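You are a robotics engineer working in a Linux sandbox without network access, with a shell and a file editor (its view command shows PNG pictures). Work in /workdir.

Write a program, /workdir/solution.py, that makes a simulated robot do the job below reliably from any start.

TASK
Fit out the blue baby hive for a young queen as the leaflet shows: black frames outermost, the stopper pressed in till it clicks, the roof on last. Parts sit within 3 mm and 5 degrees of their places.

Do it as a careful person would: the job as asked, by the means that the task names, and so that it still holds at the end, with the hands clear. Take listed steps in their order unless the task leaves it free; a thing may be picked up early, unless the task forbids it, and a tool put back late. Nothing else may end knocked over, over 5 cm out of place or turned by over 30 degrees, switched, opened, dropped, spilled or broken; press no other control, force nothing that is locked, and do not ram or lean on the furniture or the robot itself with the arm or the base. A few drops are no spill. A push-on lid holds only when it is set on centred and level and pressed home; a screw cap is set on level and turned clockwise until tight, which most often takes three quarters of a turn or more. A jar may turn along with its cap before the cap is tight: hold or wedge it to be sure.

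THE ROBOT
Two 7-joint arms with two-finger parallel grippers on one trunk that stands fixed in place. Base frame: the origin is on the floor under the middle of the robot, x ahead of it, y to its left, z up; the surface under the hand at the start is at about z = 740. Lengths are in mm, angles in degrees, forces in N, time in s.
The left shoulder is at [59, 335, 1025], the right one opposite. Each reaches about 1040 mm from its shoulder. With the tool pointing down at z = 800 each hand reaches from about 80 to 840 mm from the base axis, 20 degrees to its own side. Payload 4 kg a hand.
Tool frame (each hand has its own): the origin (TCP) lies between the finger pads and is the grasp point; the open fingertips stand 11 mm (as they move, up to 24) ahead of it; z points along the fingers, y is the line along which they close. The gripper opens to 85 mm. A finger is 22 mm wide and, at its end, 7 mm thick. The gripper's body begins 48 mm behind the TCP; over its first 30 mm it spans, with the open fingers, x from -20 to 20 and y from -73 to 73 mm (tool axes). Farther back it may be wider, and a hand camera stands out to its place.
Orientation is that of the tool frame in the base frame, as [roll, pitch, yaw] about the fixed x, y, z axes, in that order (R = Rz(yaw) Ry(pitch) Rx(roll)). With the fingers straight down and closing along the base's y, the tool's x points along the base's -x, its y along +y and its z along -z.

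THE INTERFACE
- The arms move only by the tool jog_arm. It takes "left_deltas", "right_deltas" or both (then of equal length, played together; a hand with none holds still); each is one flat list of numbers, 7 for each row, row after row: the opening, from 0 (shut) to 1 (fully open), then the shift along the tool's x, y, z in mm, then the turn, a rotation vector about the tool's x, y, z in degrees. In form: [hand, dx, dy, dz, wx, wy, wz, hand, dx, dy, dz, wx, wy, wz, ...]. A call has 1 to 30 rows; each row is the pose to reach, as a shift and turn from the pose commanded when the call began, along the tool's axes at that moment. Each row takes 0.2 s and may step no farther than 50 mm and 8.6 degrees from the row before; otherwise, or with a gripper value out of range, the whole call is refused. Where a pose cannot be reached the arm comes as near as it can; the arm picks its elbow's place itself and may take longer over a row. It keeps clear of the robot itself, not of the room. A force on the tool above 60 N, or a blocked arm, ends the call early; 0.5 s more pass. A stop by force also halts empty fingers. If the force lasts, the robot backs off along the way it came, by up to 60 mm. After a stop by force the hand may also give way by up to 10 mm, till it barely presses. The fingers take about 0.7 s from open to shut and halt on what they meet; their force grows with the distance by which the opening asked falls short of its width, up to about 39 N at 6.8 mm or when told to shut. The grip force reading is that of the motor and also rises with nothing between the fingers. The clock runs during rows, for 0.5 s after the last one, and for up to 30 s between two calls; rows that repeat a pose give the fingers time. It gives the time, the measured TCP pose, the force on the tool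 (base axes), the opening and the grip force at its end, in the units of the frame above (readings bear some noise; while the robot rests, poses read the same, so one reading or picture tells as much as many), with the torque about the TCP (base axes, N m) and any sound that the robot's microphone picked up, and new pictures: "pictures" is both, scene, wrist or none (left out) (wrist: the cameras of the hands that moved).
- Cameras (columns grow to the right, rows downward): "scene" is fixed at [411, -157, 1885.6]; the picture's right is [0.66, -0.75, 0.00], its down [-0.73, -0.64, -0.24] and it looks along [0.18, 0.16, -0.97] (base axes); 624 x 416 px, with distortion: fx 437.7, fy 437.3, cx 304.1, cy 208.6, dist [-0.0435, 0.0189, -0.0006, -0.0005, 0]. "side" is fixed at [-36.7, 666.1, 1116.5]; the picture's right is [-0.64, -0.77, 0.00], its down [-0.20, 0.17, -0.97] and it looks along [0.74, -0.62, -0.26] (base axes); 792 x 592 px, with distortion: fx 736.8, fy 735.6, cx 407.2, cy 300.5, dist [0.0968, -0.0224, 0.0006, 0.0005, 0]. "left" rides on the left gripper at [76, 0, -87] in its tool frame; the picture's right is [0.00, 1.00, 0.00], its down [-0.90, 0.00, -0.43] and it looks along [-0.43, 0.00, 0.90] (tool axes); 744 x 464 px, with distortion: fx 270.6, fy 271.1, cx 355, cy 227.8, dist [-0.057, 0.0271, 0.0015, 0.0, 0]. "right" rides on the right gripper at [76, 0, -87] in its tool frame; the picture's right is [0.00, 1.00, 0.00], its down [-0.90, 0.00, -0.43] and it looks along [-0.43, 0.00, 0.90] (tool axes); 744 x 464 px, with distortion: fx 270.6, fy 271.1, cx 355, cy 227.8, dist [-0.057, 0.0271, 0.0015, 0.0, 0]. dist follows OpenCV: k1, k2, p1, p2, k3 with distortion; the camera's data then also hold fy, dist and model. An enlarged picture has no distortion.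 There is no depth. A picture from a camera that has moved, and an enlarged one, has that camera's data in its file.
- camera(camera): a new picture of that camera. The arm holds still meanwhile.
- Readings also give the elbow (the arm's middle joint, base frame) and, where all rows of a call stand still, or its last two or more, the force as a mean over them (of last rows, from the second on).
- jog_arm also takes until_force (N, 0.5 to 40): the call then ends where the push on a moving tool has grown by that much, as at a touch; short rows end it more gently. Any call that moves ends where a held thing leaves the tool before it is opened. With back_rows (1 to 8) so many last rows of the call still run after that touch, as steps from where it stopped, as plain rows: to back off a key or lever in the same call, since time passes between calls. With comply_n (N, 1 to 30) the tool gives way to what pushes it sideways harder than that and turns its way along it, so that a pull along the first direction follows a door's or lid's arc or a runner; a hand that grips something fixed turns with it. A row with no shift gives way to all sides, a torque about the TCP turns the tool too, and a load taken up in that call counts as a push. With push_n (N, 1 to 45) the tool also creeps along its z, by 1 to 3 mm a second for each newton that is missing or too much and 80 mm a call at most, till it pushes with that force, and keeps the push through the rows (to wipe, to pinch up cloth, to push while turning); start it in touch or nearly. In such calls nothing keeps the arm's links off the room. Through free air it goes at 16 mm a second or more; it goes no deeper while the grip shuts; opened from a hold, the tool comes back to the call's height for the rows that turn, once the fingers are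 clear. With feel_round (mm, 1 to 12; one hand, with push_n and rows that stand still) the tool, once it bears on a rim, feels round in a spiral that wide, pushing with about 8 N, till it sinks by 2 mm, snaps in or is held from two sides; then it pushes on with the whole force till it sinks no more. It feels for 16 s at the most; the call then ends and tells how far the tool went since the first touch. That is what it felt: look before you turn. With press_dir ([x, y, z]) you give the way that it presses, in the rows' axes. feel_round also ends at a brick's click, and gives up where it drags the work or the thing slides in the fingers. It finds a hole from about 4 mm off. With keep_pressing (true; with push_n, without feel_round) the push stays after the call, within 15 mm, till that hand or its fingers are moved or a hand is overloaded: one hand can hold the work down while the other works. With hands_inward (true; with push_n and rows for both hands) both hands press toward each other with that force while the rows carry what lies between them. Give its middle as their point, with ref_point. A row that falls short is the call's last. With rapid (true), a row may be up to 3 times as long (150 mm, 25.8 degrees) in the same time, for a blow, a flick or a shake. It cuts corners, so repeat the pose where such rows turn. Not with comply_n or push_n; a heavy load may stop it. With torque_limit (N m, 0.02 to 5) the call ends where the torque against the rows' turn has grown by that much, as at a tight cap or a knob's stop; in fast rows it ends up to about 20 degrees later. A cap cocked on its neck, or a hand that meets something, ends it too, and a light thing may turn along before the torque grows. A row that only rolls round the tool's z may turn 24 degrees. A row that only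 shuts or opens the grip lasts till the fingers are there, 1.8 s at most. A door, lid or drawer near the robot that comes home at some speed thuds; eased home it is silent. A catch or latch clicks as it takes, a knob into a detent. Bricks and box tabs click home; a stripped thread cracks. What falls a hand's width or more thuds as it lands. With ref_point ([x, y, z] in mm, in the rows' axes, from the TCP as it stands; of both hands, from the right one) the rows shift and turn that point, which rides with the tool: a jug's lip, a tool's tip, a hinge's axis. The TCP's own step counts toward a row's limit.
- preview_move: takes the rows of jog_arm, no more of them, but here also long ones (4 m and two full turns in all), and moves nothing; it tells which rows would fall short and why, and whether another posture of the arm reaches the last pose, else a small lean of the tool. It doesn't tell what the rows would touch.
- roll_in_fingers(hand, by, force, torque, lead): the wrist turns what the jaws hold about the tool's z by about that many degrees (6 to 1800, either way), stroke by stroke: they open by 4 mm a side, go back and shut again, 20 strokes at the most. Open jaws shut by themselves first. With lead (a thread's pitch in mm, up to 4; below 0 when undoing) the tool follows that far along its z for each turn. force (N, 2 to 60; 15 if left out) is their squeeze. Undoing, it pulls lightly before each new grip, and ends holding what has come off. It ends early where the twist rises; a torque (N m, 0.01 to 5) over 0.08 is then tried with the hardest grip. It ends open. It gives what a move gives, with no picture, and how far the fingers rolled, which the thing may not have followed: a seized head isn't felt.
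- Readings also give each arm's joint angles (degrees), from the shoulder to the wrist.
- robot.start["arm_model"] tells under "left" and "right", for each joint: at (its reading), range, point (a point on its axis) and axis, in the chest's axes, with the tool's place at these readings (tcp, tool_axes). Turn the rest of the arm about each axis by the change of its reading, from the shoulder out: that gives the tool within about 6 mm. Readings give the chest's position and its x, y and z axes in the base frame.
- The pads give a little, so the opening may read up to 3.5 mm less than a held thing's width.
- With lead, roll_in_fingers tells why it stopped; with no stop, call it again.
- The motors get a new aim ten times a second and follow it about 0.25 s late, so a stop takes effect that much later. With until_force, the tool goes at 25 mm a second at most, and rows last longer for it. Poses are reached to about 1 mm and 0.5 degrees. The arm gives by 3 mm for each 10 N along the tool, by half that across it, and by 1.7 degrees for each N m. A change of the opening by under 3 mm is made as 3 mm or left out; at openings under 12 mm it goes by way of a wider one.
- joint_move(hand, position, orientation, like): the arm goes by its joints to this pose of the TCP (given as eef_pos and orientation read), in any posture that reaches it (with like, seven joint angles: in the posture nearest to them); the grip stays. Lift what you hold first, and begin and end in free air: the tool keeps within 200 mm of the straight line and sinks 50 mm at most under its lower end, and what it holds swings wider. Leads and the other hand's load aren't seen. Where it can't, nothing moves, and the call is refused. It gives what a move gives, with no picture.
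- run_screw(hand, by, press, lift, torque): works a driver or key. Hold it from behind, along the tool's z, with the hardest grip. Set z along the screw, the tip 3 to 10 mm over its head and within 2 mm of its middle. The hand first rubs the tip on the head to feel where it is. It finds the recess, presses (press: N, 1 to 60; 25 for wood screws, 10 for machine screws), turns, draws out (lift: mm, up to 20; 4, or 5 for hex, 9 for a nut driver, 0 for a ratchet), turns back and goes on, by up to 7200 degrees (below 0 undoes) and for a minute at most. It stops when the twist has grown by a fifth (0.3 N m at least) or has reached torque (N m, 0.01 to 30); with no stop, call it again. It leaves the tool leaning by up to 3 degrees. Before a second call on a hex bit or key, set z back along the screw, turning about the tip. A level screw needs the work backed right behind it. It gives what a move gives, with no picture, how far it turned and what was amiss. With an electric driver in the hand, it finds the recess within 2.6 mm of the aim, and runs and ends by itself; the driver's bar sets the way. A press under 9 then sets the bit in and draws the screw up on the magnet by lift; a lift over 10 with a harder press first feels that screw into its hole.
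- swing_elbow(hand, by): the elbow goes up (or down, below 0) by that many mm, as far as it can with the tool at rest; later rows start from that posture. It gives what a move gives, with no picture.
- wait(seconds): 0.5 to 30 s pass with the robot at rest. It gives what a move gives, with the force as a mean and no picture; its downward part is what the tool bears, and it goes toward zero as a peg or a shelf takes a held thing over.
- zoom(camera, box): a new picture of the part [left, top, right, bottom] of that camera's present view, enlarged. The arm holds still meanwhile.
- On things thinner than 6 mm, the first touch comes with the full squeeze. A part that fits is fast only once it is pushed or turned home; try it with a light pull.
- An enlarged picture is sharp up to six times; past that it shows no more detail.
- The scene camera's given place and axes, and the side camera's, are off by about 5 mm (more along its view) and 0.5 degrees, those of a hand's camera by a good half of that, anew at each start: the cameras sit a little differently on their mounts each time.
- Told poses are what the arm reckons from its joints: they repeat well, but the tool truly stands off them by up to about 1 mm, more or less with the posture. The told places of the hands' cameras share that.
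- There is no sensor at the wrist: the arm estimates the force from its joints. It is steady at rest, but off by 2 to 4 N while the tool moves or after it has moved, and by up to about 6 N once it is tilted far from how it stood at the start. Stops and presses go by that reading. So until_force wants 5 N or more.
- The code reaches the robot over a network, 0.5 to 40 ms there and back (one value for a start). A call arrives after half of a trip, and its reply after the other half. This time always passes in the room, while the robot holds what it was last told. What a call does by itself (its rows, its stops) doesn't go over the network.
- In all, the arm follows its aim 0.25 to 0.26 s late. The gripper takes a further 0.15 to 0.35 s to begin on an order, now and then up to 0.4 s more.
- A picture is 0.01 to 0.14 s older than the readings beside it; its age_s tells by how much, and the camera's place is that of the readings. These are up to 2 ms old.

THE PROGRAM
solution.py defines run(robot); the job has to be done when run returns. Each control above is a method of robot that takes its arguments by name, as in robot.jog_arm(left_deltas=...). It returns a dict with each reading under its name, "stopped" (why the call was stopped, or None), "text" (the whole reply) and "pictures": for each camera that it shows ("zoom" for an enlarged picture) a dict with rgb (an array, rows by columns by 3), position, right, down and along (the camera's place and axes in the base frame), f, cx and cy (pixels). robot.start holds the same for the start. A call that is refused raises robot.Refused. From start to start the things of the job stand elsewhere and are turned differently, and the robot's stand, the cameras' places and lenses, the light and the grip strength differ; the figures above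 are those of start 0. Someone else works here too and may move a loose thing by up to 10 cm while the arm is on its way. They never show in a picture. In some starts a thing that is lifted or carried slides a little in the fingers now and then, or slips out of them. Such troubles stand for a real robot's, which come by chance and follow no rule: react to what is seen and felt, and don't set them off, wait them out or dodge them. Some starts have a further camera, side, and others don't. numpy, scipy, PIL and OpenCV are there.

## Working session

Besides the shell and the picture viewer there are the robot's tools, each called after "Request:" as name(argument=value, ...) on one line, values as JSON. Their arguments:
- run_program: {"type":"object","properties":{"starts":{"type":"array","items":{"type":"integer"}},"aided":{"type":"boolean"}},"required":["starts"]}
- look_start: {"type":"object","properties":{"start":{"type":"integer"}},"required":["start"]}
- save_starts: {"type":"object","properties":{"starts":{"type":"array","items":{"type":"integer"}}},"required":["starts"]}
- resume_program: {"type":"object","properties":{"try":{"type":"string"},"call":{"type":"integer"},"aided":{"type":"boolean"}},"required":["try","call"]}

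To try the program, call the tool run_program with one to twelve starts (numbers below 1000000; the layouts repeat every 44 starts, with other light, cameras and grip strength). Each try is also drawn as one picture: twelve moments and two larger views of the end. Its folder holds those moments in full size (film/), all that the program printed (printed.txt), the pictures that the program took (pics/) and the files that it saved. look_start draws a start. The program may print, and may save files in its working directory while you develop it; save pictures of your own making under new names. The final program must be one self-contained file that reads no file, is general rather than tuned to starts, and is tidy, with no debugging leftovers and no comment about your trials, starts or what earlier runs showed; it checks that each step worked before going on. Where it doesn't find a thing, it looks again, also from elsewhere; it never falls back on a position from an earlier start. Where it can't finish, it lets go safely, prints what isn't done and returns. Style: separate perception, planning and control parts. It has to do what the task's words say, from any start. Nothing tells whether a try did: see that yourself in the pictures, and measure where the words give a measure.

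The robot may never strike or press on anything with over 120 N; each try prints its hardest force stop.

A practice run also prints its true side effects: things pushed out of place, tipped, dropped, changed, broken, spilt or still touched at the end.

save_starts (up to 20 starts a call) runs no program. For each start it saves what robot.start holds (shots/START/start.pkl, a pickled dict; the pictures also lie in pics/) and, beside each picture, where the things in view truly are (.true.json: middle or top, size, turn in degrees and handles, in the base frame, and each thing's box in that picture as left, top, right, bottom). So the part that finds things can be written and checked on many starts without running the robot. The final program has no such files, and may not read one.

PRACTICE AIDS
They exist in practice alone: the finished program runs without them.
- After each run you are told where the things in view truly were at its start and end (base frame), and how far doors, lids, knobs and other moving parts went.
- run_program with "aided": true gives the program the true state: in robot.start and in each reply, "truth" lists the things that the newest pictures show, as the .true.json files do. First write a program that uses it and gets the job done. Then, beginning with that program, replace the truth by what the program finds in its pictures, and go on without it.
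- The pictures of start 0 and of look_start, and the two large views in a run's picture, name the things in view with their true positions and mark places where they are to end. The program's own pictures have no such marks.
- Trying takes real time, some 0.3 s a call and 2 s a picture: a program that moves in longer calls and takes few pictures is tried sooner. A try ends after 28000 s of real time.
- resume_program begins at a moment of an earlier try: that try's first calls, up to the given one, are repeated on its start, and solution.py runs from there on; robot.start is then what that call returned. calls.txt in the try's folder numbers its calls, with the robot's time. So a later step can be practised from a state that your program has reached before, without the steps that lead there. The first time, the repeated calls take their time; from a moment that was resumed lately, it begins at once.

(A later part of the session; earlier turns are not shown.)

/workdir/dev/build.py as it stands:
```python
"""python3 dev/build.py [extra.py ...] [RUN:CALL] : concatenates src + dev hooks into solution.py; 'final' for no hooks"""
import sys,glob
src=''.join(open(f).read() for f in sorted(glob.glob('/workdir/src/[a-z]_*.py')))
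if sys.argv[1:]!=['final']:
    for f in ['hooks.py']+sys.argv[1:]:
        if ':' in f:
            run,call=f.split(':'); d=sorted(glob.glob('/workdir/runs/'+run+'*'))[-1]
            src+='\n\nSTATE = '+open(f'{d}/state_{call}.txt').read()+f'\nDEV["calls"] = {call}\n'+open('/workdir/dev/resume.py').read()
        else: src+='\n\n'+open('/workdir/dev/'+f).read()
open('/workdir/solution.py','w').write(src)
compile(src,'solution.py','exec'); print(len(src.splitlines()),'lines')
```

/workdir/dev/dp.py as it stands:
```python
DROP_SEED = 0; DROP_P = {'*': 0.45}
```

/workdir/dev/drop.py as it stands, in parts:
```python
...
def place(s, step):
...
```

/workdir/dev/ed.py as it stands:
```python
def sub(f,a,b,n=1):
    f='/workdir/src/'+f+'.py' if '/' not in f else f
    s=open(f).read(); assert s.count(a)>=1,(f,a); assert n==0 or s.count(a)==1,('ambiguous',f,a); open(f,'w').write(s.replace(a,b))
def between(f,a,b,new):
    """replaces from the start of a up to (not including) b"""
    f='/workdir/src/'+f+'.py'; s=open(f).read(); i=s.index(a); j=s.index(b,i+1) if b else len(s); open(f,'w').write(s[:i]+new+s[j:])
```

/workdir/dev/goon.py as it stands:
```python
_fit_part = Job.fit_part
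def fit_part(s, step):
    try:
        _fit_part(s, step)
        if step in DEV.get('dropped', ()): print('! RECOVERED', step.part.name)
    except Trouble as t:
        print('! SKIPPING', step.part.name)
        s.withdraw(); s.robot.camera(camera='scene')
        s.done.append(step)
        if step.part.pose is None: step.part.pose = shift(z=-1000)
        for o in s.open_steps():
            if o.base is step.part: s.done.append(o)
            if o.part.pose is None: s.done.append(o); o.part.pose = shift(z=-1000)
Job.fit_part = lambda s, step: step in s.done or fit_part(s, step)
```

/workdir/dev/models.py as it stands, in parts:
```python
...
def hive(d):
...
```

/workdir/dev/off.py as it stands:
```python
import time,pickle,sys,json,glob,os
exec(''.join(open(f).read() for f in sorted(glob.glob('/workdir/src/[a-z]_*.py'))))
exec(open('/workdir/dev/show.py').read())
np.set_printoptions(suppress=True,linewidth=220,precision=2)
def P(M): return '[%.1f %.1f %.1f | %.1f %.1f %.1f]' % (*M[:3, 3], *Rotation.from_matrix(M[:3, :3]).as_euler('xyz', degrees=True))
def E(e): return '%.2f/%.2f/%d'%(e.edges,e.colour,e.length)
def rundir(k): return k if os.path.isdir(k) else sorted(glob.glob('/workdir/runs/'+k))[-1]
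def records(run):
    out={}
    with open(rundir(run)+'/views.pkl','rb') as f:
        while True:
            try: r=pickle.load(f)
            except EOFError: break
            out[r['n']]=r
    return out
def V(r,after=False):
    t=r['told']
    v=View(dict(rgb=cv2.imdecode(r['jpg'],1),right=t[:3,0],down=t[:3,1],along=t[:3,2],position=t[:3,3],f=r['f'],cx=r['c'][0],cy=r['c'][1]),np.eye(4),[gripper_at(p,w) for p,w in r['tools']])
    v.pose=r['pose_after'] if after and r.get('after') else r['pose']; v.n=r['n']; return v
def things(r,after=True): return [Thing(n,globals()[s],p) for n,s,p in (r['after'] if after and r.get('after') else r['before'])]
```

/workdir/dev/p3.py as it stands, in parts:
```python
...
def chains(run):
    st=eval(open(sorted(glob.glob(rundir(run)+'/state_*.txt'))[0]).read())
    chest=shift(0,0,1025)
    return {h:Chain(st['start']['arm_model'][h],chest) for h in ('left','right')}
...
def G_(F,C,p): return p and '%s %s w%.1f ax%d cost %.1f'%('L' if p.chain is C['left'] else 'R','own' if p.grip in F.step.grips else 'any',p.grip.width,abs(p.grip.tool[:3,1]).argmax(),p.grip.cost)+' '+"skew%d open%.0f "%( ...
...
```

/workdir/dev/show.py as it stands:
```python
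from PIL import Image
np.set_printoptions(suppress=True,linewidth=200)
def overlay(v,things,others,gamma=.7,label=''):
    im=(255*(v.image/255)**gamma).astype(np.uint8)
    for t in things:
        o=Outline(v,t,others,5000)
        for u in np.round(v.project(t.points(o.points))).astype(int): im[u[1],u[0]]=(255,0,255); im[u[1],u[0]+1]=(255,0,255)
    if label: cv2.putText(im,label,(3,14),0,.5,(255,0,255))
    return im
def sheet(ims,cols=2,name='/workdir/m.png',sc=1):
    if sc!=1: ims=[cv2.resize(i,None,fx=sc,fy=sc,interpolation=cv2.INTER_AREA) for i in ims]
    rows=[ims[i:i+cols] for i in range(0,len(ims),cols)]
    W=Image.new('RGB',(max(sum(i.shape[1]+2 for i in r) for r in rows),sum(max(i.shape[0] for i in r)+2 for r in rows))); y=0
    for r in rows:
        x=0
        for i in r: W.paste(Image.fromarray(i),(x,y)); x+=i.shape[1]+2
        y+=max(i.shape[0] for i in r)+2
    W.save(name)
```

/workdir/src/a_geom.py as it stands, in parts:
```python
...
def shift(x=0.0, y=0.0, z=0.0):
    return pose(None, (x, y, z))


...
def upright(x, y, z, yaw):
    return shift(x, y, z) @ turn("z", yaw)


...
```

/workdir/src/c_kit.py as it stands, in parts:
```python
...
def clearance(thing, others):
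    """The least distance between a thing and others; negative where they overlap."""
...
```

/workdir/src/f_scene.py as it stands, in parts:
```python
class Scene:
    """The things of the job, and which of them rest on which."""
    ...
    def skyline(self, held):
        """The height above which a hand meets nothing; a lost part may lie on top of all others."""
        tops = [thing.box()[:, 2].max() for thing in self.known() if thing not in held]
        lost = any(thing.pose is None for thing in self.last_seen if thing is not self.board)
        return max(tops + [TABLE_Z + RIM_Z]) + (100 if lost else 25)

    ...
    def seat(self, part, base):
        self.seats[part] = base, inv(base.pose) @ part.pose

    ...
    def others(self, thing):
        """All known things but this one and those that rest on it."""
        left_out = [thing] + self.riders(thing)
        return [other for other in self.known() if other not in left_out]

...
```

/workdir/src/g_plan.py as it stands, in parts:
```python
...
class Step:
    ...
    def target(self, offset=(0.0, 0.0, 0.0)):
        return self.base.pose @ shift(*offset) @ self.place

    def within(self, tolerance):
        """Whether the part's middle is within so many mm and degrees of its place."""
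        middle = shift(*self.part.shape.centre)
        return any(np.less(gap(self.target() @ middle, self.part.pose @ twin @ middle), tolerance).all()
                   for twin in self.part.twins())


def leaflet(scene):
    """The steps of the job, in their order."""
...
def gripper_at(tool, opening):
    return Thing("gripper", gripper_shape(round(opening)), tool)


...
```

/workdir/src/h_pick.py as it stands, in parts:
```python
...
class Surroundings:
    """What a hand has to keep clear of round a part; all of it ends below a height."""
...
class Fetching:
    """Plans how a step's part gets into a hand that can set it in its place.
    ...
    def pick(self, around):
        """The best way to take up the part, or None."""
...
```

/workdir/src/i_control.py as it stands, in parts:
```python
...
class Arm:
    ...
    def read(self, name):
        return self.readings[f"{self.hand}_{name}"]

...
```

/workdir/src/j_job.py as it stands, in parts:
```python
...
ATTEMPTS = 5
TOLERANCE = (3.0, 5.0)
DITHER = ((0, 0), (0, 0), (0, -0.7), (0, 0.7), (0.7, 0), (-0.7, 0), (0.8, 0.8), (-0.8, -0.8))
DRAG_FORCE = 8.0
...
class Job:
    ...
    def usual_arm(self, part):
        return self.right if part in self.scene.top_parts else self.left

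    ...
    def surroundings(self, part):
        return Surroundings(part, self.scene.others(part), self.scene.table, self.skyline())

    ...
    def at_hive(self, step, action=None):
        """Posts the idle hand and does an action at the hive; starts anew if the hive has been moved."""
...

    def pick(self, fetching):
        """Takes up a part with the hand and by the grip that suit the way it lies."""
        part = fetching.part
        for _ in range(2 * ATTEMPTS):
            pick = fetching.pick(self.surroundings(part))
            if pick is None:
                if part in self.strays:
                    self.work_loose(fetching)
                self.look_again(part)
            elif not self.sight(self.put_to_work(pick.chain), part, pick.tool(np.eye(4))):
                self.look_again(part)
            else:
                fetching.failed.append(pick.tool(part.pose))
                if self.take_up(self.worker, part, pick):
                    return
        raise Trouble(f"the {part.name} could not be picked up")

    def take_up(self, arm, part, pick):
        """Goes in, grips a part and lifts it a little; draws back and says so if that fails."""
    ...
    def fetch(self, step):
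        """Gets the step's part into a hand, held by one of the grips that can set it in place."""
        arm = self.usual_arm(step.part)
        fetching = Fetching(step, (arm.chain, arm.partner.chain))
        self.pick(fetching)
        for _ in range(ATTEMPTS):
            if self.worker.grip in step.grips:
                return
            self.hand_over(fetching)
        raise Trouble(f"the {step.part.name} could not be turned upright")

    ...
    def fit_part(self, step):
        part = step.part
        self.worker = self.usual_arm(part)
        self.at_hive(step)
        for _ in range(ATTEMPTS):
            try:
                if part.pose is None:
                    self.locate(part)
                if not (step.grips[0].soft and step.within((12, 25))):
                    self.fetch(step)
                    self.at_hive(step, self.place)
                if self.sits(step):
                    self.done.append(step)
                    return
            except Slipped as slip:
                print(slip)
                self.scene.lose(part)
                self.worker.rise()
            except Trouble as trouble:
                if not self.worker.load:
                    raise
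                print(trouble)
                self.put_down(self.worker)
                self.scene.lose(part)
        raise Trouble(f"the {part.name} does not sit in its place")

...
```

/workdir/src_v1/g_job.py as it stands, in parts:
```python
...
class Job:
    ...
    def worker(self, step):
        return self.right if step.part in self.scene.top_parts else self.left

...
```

Request:
resume_program(try="020_start2", call=237, aided=true)

```text
start 2: the program ran to its end; ended at 747 s after 163 calls; force stops 0; side effects: none; picture: runs/024_start2/film.png
truly, at the start (base frame, mm): baby hive middle [681.0, -47.0, 797.0], turned -99.0 degrees; queen excluder middle [594.0, 328.0, 796.0], turned -89.0 degrees; feeder middle [594.0, 396.0, 796.0], turned -89.0 degrees; fondant block middle [636.0, 175.0, 784.0], turned -89.0 degrees; entrance slide middle [628.0, 257.0, 774.0], turned -89.0 degrees; fondant block middle [566.0, 174.0, 784.0], turned -89.0 degrees; vent slide middle [558.0, 256.0, 774.0], turned -89.0 degrees; foundation frame middle [752.0, 336.0, 800.0], turned -89.0 degrees; comb frame middle [752.0, 386.0, 800.0], turned -89.0 degrees; comb frame middle [753.0, 236.0, 800.0], turned -89.0 degrees; comb frame middle [754.0, 186.0, 800.0], turned -89.0 degrees; foundation frame middle [753.0, 286.0, 800.0], turned -89.0 degrees; inner cover middle [617.0, -350.0, 759.0], turned -99.0 degrees; hive roof middle [769.0, -400.0, 777.0], turned -99.0 degrees; feed hole stopper middle [592.0, -499.0, 757.0], turned -99.0 degrees; roof board middle [700.0, -389.0, 744.0], turned -99.0 degrees
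truly, at the end (base frame, mm): baby hive middle [681.0, -47.0, 797.0], turned -99.0 degrees; queen excluder middle [680.0, -122.0, 798.0], turned -99.0 degrees; feeder middle [676.0, -143.0, 798.0], turned -100.0 degrees; fondant block middle [653.0, -137.0, 790.0], turned -100.0 degrees; entrance slide middle [628.0, 257.0, 774.0], turned -89.0 degrees; fondant block middle [699.0, -146.0, 790.0], turned -100.0 degrees; vent slide middle [558.0, 256.0, 774.0], turned -89.0 degrees; foundation frame middle [752.0, 336.0, 800.0], turned -89.0 degrees; comb frame middle [752.0, 386.0, 800.0], turned -89.0 degrees; comb frame middle [753.0, 236.0, 800.0], turned -89.0 degrees; comb frame middle [754.0, 186.0, 800.0], turned -89.0 degrees; foundation frame middle [753.0, 286.0, 800.0], turned -89.0 degrees; inner cover middle [617.0, -350.0, 759.0], turned -99.0 degrees; hive roof middle [769.0, -400.0, 777.0], turned -99.0 degrees; feed hole stopper middle [592.0, -499.0, 757.0], turned -99.0 degrees; comb board middle [675.0, 285.0, 787.0], turned -89.0 degrees
! located c271 v10 fondant block [710.  -9. 761.] lean 89 err 1.4 tilt 90
! plan R any w35.0 ax1 cost 6.7 skew6 open57
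! meet c294 v15 w21.0 ax0
! meet c307 v17 w21.0 ax0
! inspect True fondant block [-2.16 -1.9   0.37  0.05  0.23 -0.13]
! RECOVERED fondant block
```

```bash
cd /workdir && cat > dev/g3.py <<'EOF'
"""nominal picks and re-picks from the final places"""
exec(open('/workdir/dev/p3.py').read().split("if __name__=='__main__':\n  for arg in sys.argv[1:]:\n    run,_,ids=arg.partition(':')\n    for call")[0])
for run in sys.argv[1:]:
    f=sorted(glob.glob(rundir(run)+'/state_*.txt'),key=lambda f:int(f.split('_')[-1][:-4]))[0]
    st=eval(open(f).read()); C=chains(run); sc=Scene(); allt=[sc.hive, sc.board, *sc.inner_parts, *sc.top_parts]
    for t,p in zip(allt,st['poses']): t.pose=np.array(p)
    for step in leaflet(sc):
        part=step.part; ch=(C['right'],C['left']) if part in sc.top_parts else (C['left'],C['right'])
        out=[]
        for k in range(2):
            F=Fetching(step,ch); t0=time.time(); r=F.pick(Surroundings(part,sc.others(part),sc.table,sc.skyline([])))
            out.append('%s %.1fs'%((G_(F,C,r) or 'None').split('[')[0],time.time()-t0)); part.pose=step.target()
        sc.seat(part,step.base); print(run[4:],part.name.ljust(15),' || '.join(out),flush=True)
EOF
python3 dev/g3.py 020_start13 020_start2
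```

```text
start13 queen excluder  L own w4.0 ax0 cost 0.0 skew0 open18  0.3s || L own w4.0 ax0 cost 0.0 skew0 open18  0.1s
start13 feeder          L own w6.0 ax1 cost 0.0 skew0 open20  0.3s || L own w6.0 ax1 cost 0.0 skew0 open20  0.1s
start13 fondant block   L own w21.0 ax0 cost 1.0 skew0 open35  0.3s || None 1.9s
start13 fondant block   L own w21.0 ax0 cost 0.0 skew0 open35  0.1s || None 1.7s
start13 black frame     L own w18.0 ax0 cost 0.0 skew0 open32  0.2s || None 6.0s
start13 comb frame      L own w18.0 ax0 cost 0.0 skew0 open32  0.1s || L own w18.0 ax0 cost 0.0 skew0 open26  2.1s
start13 comb frame      L own w18.0 ax0 cost 0.0 skew0 open32  0.1s || L own w18.0 ax0 cost 0.0 skew0 open26  2.0s
start13 comb frame      L own w18.0 ax0 cost 0.0 skew0 open32  0.1s || L own w18.0 ax0 cost 0.0 skew0 open26  2.1s
start13 black frame     L own w18.0 ax0 cost 0.0 skew0 open32  0.1s || R any w18.0 ax0 cost 41.0 skew0 open26  39.9s
start13 entrance slide  L own w12.0 ax0 cost 0.0 skew0 open26  0.1s || L own w12.0 ax0 cost 0.0 skew0 open26  0.1s
start13 vent slide      L own w12.0 ax0 cost 1.5 skew0 open26  0.1s || L own w12.0 ax0 cost 0.0 skew0 open26  0.1s
start13 inner cover     R own w16.0 ax0 cost 0.0 skew0 open30  0.3s || R own w16.0 ax0 cost 0.0 skew0 open30  0.1s
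start13 stopper         R own w32.0 ax0 cost 0.0 skew0 open46  0.2s || R own w32.0 ax0 cost 0.0 skew0 open46  0.2s
start13 roof            R own w18.0 ax1 cost 0.0 skew0 open32  0.1s || R own w18.0 ax1 cost 0.0 skew0 open32  0.1s
start2 queen excluder  L own w4.0 ax0 cost 0.0 skew0 open18  0.1s || L own w4.0 ax0 cost 0.0 skew0 open18  0.1s
start2 feeder          L own w6.0 ax1 cost 1.5 skew0 open20  0.1s || L own w6.0 ax1 cost 1.5 skew0 open20  0.1s
start2 fondant block   L own w21.0 ax0 cost 0.0 skew0 open35  0.1s || None 1.6s
start2 fondant block   L own w21.0 ax0 cost 0.0 skew0 open35  0.1s || None 1.7s
start2 black frame     L own w18.0 ax0 cost 0.0 skew0 open32  0.1s || None 3.8s
start2 comb frame      L own w18.0 ax0 cost 0.0 skew0 open32  0.1s || L own w18.0 ax0 cost 0.0 skew0 open26  1.9s
start2 comb frame      L own w18.0 ax0 cost 0.0 skew0 open32  0.1s || L own w18.0 ax0 cost 0.0 skew0 open26  2.1s
start2 comb frame      L own w18.0 ax0 cost 0.0 skew0 open32  0.1s || L own w18.0 ax0 cost 0.0 skew0 open26  2.0s
start2 black frame     L own w18.0 ax0 cost 0.0 skew0 open32  0.1s || R any w18.0 ax0 cost 41.0 skew0 open26  35.7s
start2 entrance slide  L own w12.0 ax0 cost 0.0 skew0 open26  0.1s || L own w12.0 ax0 cost 0.0 skew0 open26  0.1s
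start2 vent slide      L own w12.0 ax0 cost 1.5 skew0 open26  0.1s || L own w12.0 ax0 cost 0.0 skew0 open26  0.1s
start2 inner cover     R own w16.0 ax0 cost 0.0 skew0 open30  0.1s || R own w16.0 ax0 cost 0.0 skew0 open30  0.1s
start2 stopper         R own w32.0 ax0 cost 0.0 skew0 open46  0.1s || R own w32.0 ax0 cost 0.0 skew0 open46  0.3s
start2 roof            R own w18.0 ax1 cost 0.0 skew0 open32  0.1s || R own w18.0 ax1 cost 0.0 skew0 open32  0.1s
```

```bash
cd /workdir && grep -h ' lower ' runs/018_start{0,2,5,6,7,8}/log.txt | awk '{$1="";$2="";print}' | sort | uniq -c; grep -h -i 'dropped' runs/018_start*/printed.txt | head; cat > /tmp/q.py <<'EOF'
exec(open('/workdir/dev/off.py').read())
sc=Scene(); steps=leaflet(sc); sc.hive.pose=upright(700,-50,740,-90)
for st in steps:
    st.part.pose=st.target()
    if 'black' in st.part.name:
        for g in st.grips[:3]:
            for up in (0,2,4,6):
                print(st.part.name,up,[round(clearance(gripper_at(shift(z=up)@st.target()@g.tool,o),sc.others(st.part)),1) for o in (18,23,26,32)],end=' | ')
            print()
EOF
python3 /tmp/q.py
```

```text
      4   lower black frame 14.0
      1   lower black frame 4.0
      1   lower black frame 5.0
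      3   lower black frame 6.0
      1   lower black frame 9.0
     13   lower comb frame 0.0
      2   lower comb frame 5.0
      4   lower entrance slide 0.0
      6   lower feeder 0.0
      1   lower fondant block 42.0
      9   lower fondant block 43.0
      2   lower fondant block 44.0
      4   lower inner cover 0.0
      7   lower queen excluder 0.0
      3   lower roof 0.0
      3   lower stopper 0.0
      4   lower vent slide 0.0
black frame 0 [np.float32(-1.5), np.float32(-4.0), np.float32(-4.5), np.float32(-3.6)] | black frame 2 [np.float32(-1.5), np.float32(-4.0), np.float32(-4.5), np.float32(-3.6)] | black frame 4 [np.float32(-1.5), np.float32(-4.0), np.float32(-4.5), np.float32(-3.6)] | black frame 6 [np.float32(-1.5), np.float32(-4.0), np.float32(-4.5), np.float32(-3.6)] | 
black frame 0 [np.float32(-1.5), np.float32(-4.0), np.float32(-4.5), np.float32(-3.6)] | black frame 2 [np.float32(-1.5), np.float32(-4.0), np.float32(-4.5), np.float32(-3.6)] | black frame 4 [np.float32(-1.5), np.float32(-4.0), np.float32(-4.5), np.float32(-3.6)] | black frame 6 [np.float32(-1.5), np.float32(-4.0), np.float32(-4.5), np.float32(-3.6)] | 
black frame 0 [np.float32(-1.5), np.float32(-4.0), np.float32(-4.5), np.float32(-3.6)] | black frame 2 [np.float32(-1.5), np.float32(-4.0), np.float32(-4.5), np.float32(-3.6)] | black frame 4 [np.float32(-1.5), np.float32(-4.0), np.float32(-4.5), np.float32(-3.6)] | black frame 6 [np.float32(-1.5), np.float32(-4.0), np.float32(-4.5), np.float32(-3.6)] | 
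black frame 0 [np.float32(0.7), np.float32(-1.8), np.float32(-1.7), np.float32(-2.4)] | black frame 2 [np.float32(0.7), np.float32(-0.2), np.float32(-1.0), np.float32(-0.9)] | black frame 4 [np.float32(1.3), np.float32(0.8), np.float32(1.0), np.float32(0.2)] | black frame 6 [np.float32(2.6), np.float32(2.4), np.float32(2.2), np.float32(0.2)] | 
black frame 0 [np.float32(0.7), np.float32(-1.8), np.float32(-1.9), np.float32(-2.4)] | black frame 2 [np.float32(0.7), np.float32(-0.5), np.float32(-0.9), np.float32(-0.9)] | black frame 4 [np.float32(0.9), np.float32(0.9), np.float32(0.7), np.float32(0.2)] | black frame 6 [np.float32(2.6), np.float32(2.1), np.float32(2.3), np.float32(0.2)] | 
black frame 0 [np.float32(0.7), np.float32(-1.8), np.float32(-1.7), np.float32(-2.5)] | black frame 2 [np.float32(0.7), np.float32(-0.3), np.float32(-1.2), np.float32(-0.9)] | black frame 4 [np.float32(1.2), np.float32(0.7), np.float32(0.7), np.float32(0.2)] | black frame 6 [np.float32(2.5), np.float32(2.1), np.float32(2.1), np.float32(0.2)] | 
```

```bash
cd /workdir && grep -n -B42 'inspect True fondant block \[-0.21' runs/020_start0/log.txt | cut -c1-230 | tail -48
```

```text
528-   .c467 jog_a r t998 [520.1, -339.4, 1040.3] w 49.1 0.1 F [1.4, 1.5, 4.0] q [-74, 34, -102, 121, 73, 46, -65]   
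529-   .c468 jog_a r t999 [520.0, -339.5, 1040.2] w 49.1 0.1 F [1.4, 1.6, 4.0] q [-74, 34, -102, 121, 73, 46, -65]   
530-   .c469 jog_a r t1001 [520.0, -339.5, 1040.2] w 85.3 0.0 F [1.3, 1.5, 4.0] q [-74, 34, -102, 121, 73, 46, -65]   
531-   .c470 jog_a r t1006 [603.7, -291.7, 953.4] w 85.3 0.0 F [1.5, 3.4, 3.6] q [-65, 104, -108, 101, 59, 48, 42]   
532-   .c471 jog_a r t1006 [603.6, -291.8, 953.5] w 85.3 0.1 F [1.5, 3.4, 3.6] q [-65, 104, -108, 101, 59, 48, 42]   
533-   .c472 jog_a l t1011 [636.1, -53.6, 967.8] w 20.8 2.4 F [-0.4, -1.5, -3.3] q [73, 56, 72, 71, -46, 57, -10]   
534-   .c473 jog_a l t1012 [635.8, -53.6, 967.9] w 20.8 1.5 F [-0.5, -1.7, -3.1] q [73, 55, 72, 71, -46, 57, -10]   
535-c475 v100 track hive True ['0.82/0.98/4012'] [714.8 -53.2 740.4 | -0.1 -0.1 -89.8]
536-c475 v100 track hive True ['0.82/0.89/3960'] [716.0 -52.8 740.5 | -0.0 -0.1 -89.9]
537-   .c476 jog_a l t1016 [733.8, -150.9, 966.5] w 20.8 2.1 F [-1.7, 0.6, -1.7] q [62, 69, 75, 39, -48, 61, -28]   
538-   .c477 jog_a l t1017 [733.8, -150.9, 966.2] w 20.8 1.9 F [-1.6, 0.6, -1.7] q [62, 69, 75, 39, -48, 61, -28]   
539-c479 v102 track hive True ['0.81/0.98/4088'] [716.0 -52.9 740.5 | -0.1 -0.1 -89.9]
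540-c479 v102 track hive True ['0.82/0.79/1948'] [715.8 -52.9 740.3 | -0.0 -0.1 -89.9]
541-c479 v102 track feeder False ['0.38/0.83/285', '0.68/1.00/145'] 
542-c479 v102 track fondant block True ['0.76/0.95/112', '0.92/1.00/252'] 
543-c479 v102   sense fondant block [  0.3    0.87 131.1   -0.33  -0.38   0.1 ] bias [ 1.9   0.95  0.41  0.06 -0.29  0.09] hold [-0.5 -5.4 81.3 | -179.6 -40.3 89.7]
544-   .c480 jog_a l t1019 [734.8, -150.3, 962.9] w 20.8 1.4 F [-1.9, 1.1, -0.8] q [63, 69, 75, 40, -48, 60, -28] {'until_force': 6.0}  
545-   .c481 jog_a l t1022 [733.3, -151.8, 908.7] w 20.8 1.3 F [-1.5, 0.3, -0.5] q [64, 72, 73, 45, -48, 54, -28] {'until_force': 6.0}  
546-c483 v104 track hive True ['0.81/0.99/2736'] [715.9 -52.9 740.1 | -0.0 -0.1 -89.9]
547-c483 v104 track hive True ['0.84/0.94/1984'] [715.5 -53.0 740.5 | -0.1 -0.1 -89.9]
548-c483 v104 track feeder False ['0.73/0.92/332', '0.67/1.00/145'] 
549-c483 v104 track fondant block True ['0.86/0.93/140', '0.89/0.93/124'] 
550-c483 v104   sense fondant block [-1.33  1.9  73.01  0.56  0.9   0.24] bias [ 1.99  0.61  0.83  0.02 -0.27  0.05] hold [-0.6 -5.5 81.8 | 179.1 -39.8 90.4]
551-   .c484 jog_a l t1024 [733.2, -151.7, 909.7] w 20.8 2.2 F [-1.9, 0.6, -1.5] q [64, 72, 72, 46, -49, 53, -26] {'until_force': 6.0}  
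552-c484 v104 lower fondant block 47.0
553-   .c485 jog_a l t1026 [732.0, -152.0, 883.6] w 20.8 0.9 F [-3.4, -1.8, -1.8] q [65, 73, 70, 48, -49, 50, -26] {'until_force': 6.0}  
554-c487 v106 track hive True ['0.80/0.99/2020'] [715.6 -53.0 740.5 | -0.1 -0.1 -89.9]
555-c487 v106 track hive True ['0.83/0.96/1796'] [715.7 -52.8 740.7 | 0.1 -0.0 -89.9]
556-c487 v106 track feeder False ['0.59/0.87/365', '0.49/0.74/145'] 
557-c487 v106 track fondant block True ['0.85/0.96/140', '0.80/0.81/38'] 
558-c487 v106   sense fondant block [-0.21  0.45 47.61  0.44  0.21  0.1 ] bias [ 1.77  0.69  1.06  0.2  -0.22  0.1 ] hold [-0.6 -5.2 81.9 | 178.7 -39.4 90.4]
559-   .c488 jog_a l t1028 [732.2, -152.0, 883.7] w 25.5 0.1 F [-3.3, -1.9, -0.9] q [65, 73, 70, 48, -49, 50, -26]   
560-   .c489 jog_a l t1030 [732.2, -151.8, 925.4] w 25.5 0.0 F [-0.6, -1.8, -2.4] q [64, 71, 73, 45, -49, 55, -26]   
561-   .c490 jog_a l t1032 [732.0, -151.9, 925.4] w 85.3 0.0 F [-0.5, -1.7, -2.4] q [64, 71, 73, 45, -49, 55, -26]   
562-   .c491 jog_a l t1034 [662.8, -112.9, 925.2] w 85.3 0.0 F [-2.7, -1.5, -3.5] q [69, 64, 70, 57, -47, 60, -20]   
563-   .c492 jog_a l t1035 [662.7, -113.1, 925.4] w 85.3 0.0 F [-2.8, -1.6, -3.5] q [69, 64, 70, 57, -47, 60, -20]   
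564-   .c494 jog_a l t1037 [663.3, -193.2, 925.0] w 85.3 0.1 F [-0.2, -1.7, -2.0] q [64, 70, 71, 32, -47, 72, -35]   
565-   .c495 jog_a l t1038 [663.2, -193.4, 924.6] w 85.3 0.1 F [-0.3, -1.8, -1.8] q [64, 70, 71, 32, -47, 72, -35]   
566-c497 v109 track hive True ['0.78/1.00/1940'] [715.5 -52.7 740.9 | 0.1 -0.1 -89.9]
567-c497 v109 track hive True ['0.86/0.96/3776', '0.79/0.98/3504'] [715.9 -52.9 740.3 | 0.0 0.0 -89.9]
568-c497 v109 track feeder False ['0.25/0.81/832', '0.39/0.87/517', '0.00/1.00/0'] 
569-c497 v109 inspect fondant block True [-0.21 -2.29  6.51 -3.16 -2.87 -0.6 ]
570:! inspect True fondant block [-0.21 -2.29  6.51 -3.16 -2.87 -0.6 ]
```

```bash
cd /workdir && for f in runs/01[5-9]*/log.txt; do grep -H -m1 -B7 'slipped' $f | grep -v track | cut -c6-220; done 2>/dev/null | head -90
```

```text
018_start10/log.txt-   .c305 jog_a l t505 [740.0, 398.7, 898.0] w 85.1 0.1 F [0.2, -1.4, -3.2] q [-38, 50, -51, 95, 88, 28, -63]   
018_start10/log.txt-c306 v90 confirm comb frame True [747.4 399.0 758.3 | -0.2 0.4 -89.5] 0.99/1.00/246
018_start10/log.txt-   .c307 jog_a l t507 [740.0, 398.6, 898.0] w 32.0 0.1 F [0.2, -1.4, -3.2] q [-38, 50, -51, 95, 88, 28, -63]   
018_start10/log.txt-   .c308 jog_a l t510 [740.6, 398.4, 857.6] w 32.0 0.1 F [0.4, -2.0, -2.4] q [-36, 53, -48, 96, 97, 26, -71] {'until_force': 6.0}  
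018_start10/log.txt-   .c309 jog_a l t511 [740.6, 398.4, 857.6] w 18.2 35.4 F [0.5, -2.1, -2.1] q [-36, 53, -48, 96, 97, 26, -71]   
018_start10/log.txt-   .c310 jog_a l t513 [740.9, 398.5, 883.0] w 18.2 36.0 F [0.0, -0.7, -3.1] q [-36, 51, -49, 95, 90, 27, -64]   
018_start10/log.txt-   .c311 jog_a l t517 [712.0, 175.1, 979.8] w 0.0 28.0 F [0.9, -1.0, -3.2] q [-16, 42, -56, 91, 78, 43, -68]  stopped in row 20 (left hand): the held thing left the tool; the commanded pose is no
018_start10/log.txt:! c311 the comb frame slipped out of the fingers
018_start11/log.txt-   .c104 jog_a l t222 [588.2, 331.4, 896.6] w 85.3 0.0 F [0.4, 0.0, -1.1] q [-36, 37, -54, 125, 113, 35, -107]   
018_start11/log.txt-c105 v28 confirm queen excluder True [595.6 334.2 748.3 | -0.0 1.4 -87.3] 0.99/0.73/216
018_start11/log.txt-   .c106 jog_a l t224 [588.2, 331.4, 896.6] w 18.1 0.1 F [0.4, -0.1, -1.1] q [-36, 37, -54, 125, 113, 35, -107]   
018_start11/log.txt-   .c107 jog_a l t227 [588.6, 331.0, 854.0] w 18.1 0.1 F [0.4, 0.6, -0.7] q [-34, 45, -53, 127, 124, 42, -114] {'until_force': 6.0}  
018_start11/log.txt-   .c108 jog_a l t228 [589.4, 331.6, 854.3] w 4.0 34.2 F [0.6, 0.4, 0.7] q [-34, 45, -53, 126, 124, 42, -114]   
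018_start11/log.txt-   .c109 jog_a l t230 [589.5, 331.5, 879.1] w 4.0 33.8 F [0.4, 0.8, -1.0] q [-35, 40, -54, 125, 118, 38, -110]   
018_start11/log.txt-   .c110 jog_a l t236 [716.3, -27.3, 985.1] w 0.0 29.0 F [1.1, 1.3, -0.2] q [19, 54, -50, 63, 79, 68, -80]  stopped in row 26 (left hand): the held thing left the tool; the commanded pose is now 
018_start11/log.txt:! c110 the queen excluder slipped out of the fingers
018_start2/log.txt-   .c119 jog_a l t232 [593.3, 411.4, 895.9] w 84.8 0.2 F [-0.3, 1.9, 2.1] q [-55, 94, -111, 64, 54, 95, 73]   
018_start2/log.txt-c120 v36 confirm feeder True [594.7 396.7 746.7 | 0.4 0.2 -89.1] 0.84/0.78/802
018_start2/log.txt-   .c121 jog_a l t234 [593.3, 411.4, 895.9] w 19.9 0.2 F [-0.2, 1.9, 2.1] q [-55, 94, -111, 64, 54, 95, 73]   
018_start2/log.txt-   .c122 jog_a l t236 [593.6, 411.7, 854.3] w 19.9 0.0 F [-1.0, 2.9, 3.7] q [-56, 97, -108, 65, 55, 92, 76] {'until_force': 6.0}  
018_start2/log.txt-   .c123 jog_a l t238 [593.7, 411.7, 854.3] w 6.0 31.1 F [-0.8, 3.1, 3.4] q [-55, 97, -108, 65, 55, 93, 76]   
018_start2/log.txt-   .c124 jog_a l t240 [593.6, 411.6, 879.3] w 6.0 30.5 F [-0.8, 1.8, 1.0] q [-55, 95, -109, 64, 54, 94, 74]   
018_start2/log.txt-   .c125 jog_a l t242 [599.8, 373.6, 988.0] w 0.0 26.0 F [0.4, 3.5, 2.5] q [-51, 86, -113, 62, 48, 96, 66]  stopped in row 13 (left hand): the held thing left the tool; the commanded pose is now t
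018_start2/log.txt:! c125 the feeder slipped out of the fingers
018_start5/log.txt-   .c392 jog_a l t673 [613.0, 258.4, 895.6] w 85.3 0.0 F [1.1, -3.0, -1.3] q [-15, 36, -42, 121, 114, 39, -121]   
018_start5/log.txt-c393 v120 confirm entrance slide True [646.7 262.1 747.6 | 3.8 0.7 -84.9] 0.91/0.95/207
018_start5/log.txt-   .c394 jog_a l t675 [613.0, 258.4, 895.6] w 25.8 0.2 F [1.1, -3.1, -1.4] q [-15, 36, -42, 121, 114, 39, -121]   
018_start5/log.txt-   .c395 jog_a l t679 [613.2, 257.9, 807.7] w 25.8 0.0 F [1.4, -2.4, 0.5] q [-14, 51, -42, 124, 131, 51, -134] {'until_force': 6.0}  
018_start5/log.txt-   .c396 jog_a l t681 [613.1, 257.9, 807.5] w 11.9 41.7 F [1.5, -1.5, 0.6] q [-14, 52, -42, 124, 132, 52, -135]   
018_start5/log.txt-   .c397 jog_a l t682 [612.9, 257.5, 832.2] w 11.9 41.7 F [0.0, -2.9, -1.3] q [-14, 48, -43, 124, 128, 49, -132]   
018_start5/log.txt-   .c398 jog_a l t686 [614.8, 112.3, 940.7] w 0.0 32.7 F [-0.2, -2.8, 1.4] q [4, 36, -44, 106, 87, 48, -105]  stopped in row 15 (left hand): the held thing left the tool; the commanded pose is now
018_start5/log.txt:! c398 the entrance slide slipped out of the fingers
```

```bash
cd /workdir && cat > /tmp/e1.py <<'EOF'
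exec(open('/workdir/dev/ed.py').read())
sub('j_job','''    def pick(self, fetching):
        """Takes up a part with the hand and by the grip that suit the way it lies."""
        part = fetching.part
        for _ in range(2 * ATTEMPTS):
            pick = fetching.pick(self.surroundings(part))
            if pick is None:
                if part in self.strays:
''','''    def pick(self, fetching):
        """Takes up a part with the hand and by the grip that suit the way it lies; tells if it did.

        A part that has fallen into its place stays there if no hand can get at it.
        """
        part = fetching.part
        for _ in range(2 * ATTEMPTS):
            pick = fetching.pick(self.surroundings(part))
            if pick is None:
                if fetching.step.within(NEARLY):
                    return False
                if part in self.strays:
''')
sub('j_job','''                if self.take_up(self.worker, part, pick):
                    return
''','''                if self.take_up(self.worker, part, pick):
                    return True
''')
sub('j_job','''        """Gets the step's part into a hand, held by one of the grips that can set it in place."""
        arm = self.usual_arm(step.part)
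        fetching = Fetching(step, (arm.chain, arm.partner.chain))
        self.pick(fetching)
        for _ in range(ATTEMPTS):
            if self.worker.grip in step.grips:
                return
''','''        """Gets the step's part into a hand, by a grip that can set it in place; tells if it did."""
        arm = self.usual_arm(step.part)
        fetching = Fetching(step, (arm.chain, arm.partner.chain))
        if not self.pick(fetching):
            return False
        for _ in range(ATTEMPTS):
            if self.worker.grip in step.grips:
                return True
''')
sub('j_job','''                if not (step.grips[0].soft and step.within((12, 25))):
                    self.fetch(step)
                    self.at_hive(step, self.place)
''','''                if self.fetch(step):
                    self.at_hive(step, self.place)
''')
sub('j_job',"TOLERANCE = (3.0, 5.0)\n","TOLERANCE, NEARLY = (3.0, 5.0), (8.0, 12.0)\n")
EOF
python3 /tmp/e1.py; echo "DROP_SEED = 1; DROP_P = {'*': 0.55}" > dev/dp.py; python3 dev/build.py trace.py goon.py dp.py drop.py
```

```text
2730 lines
```

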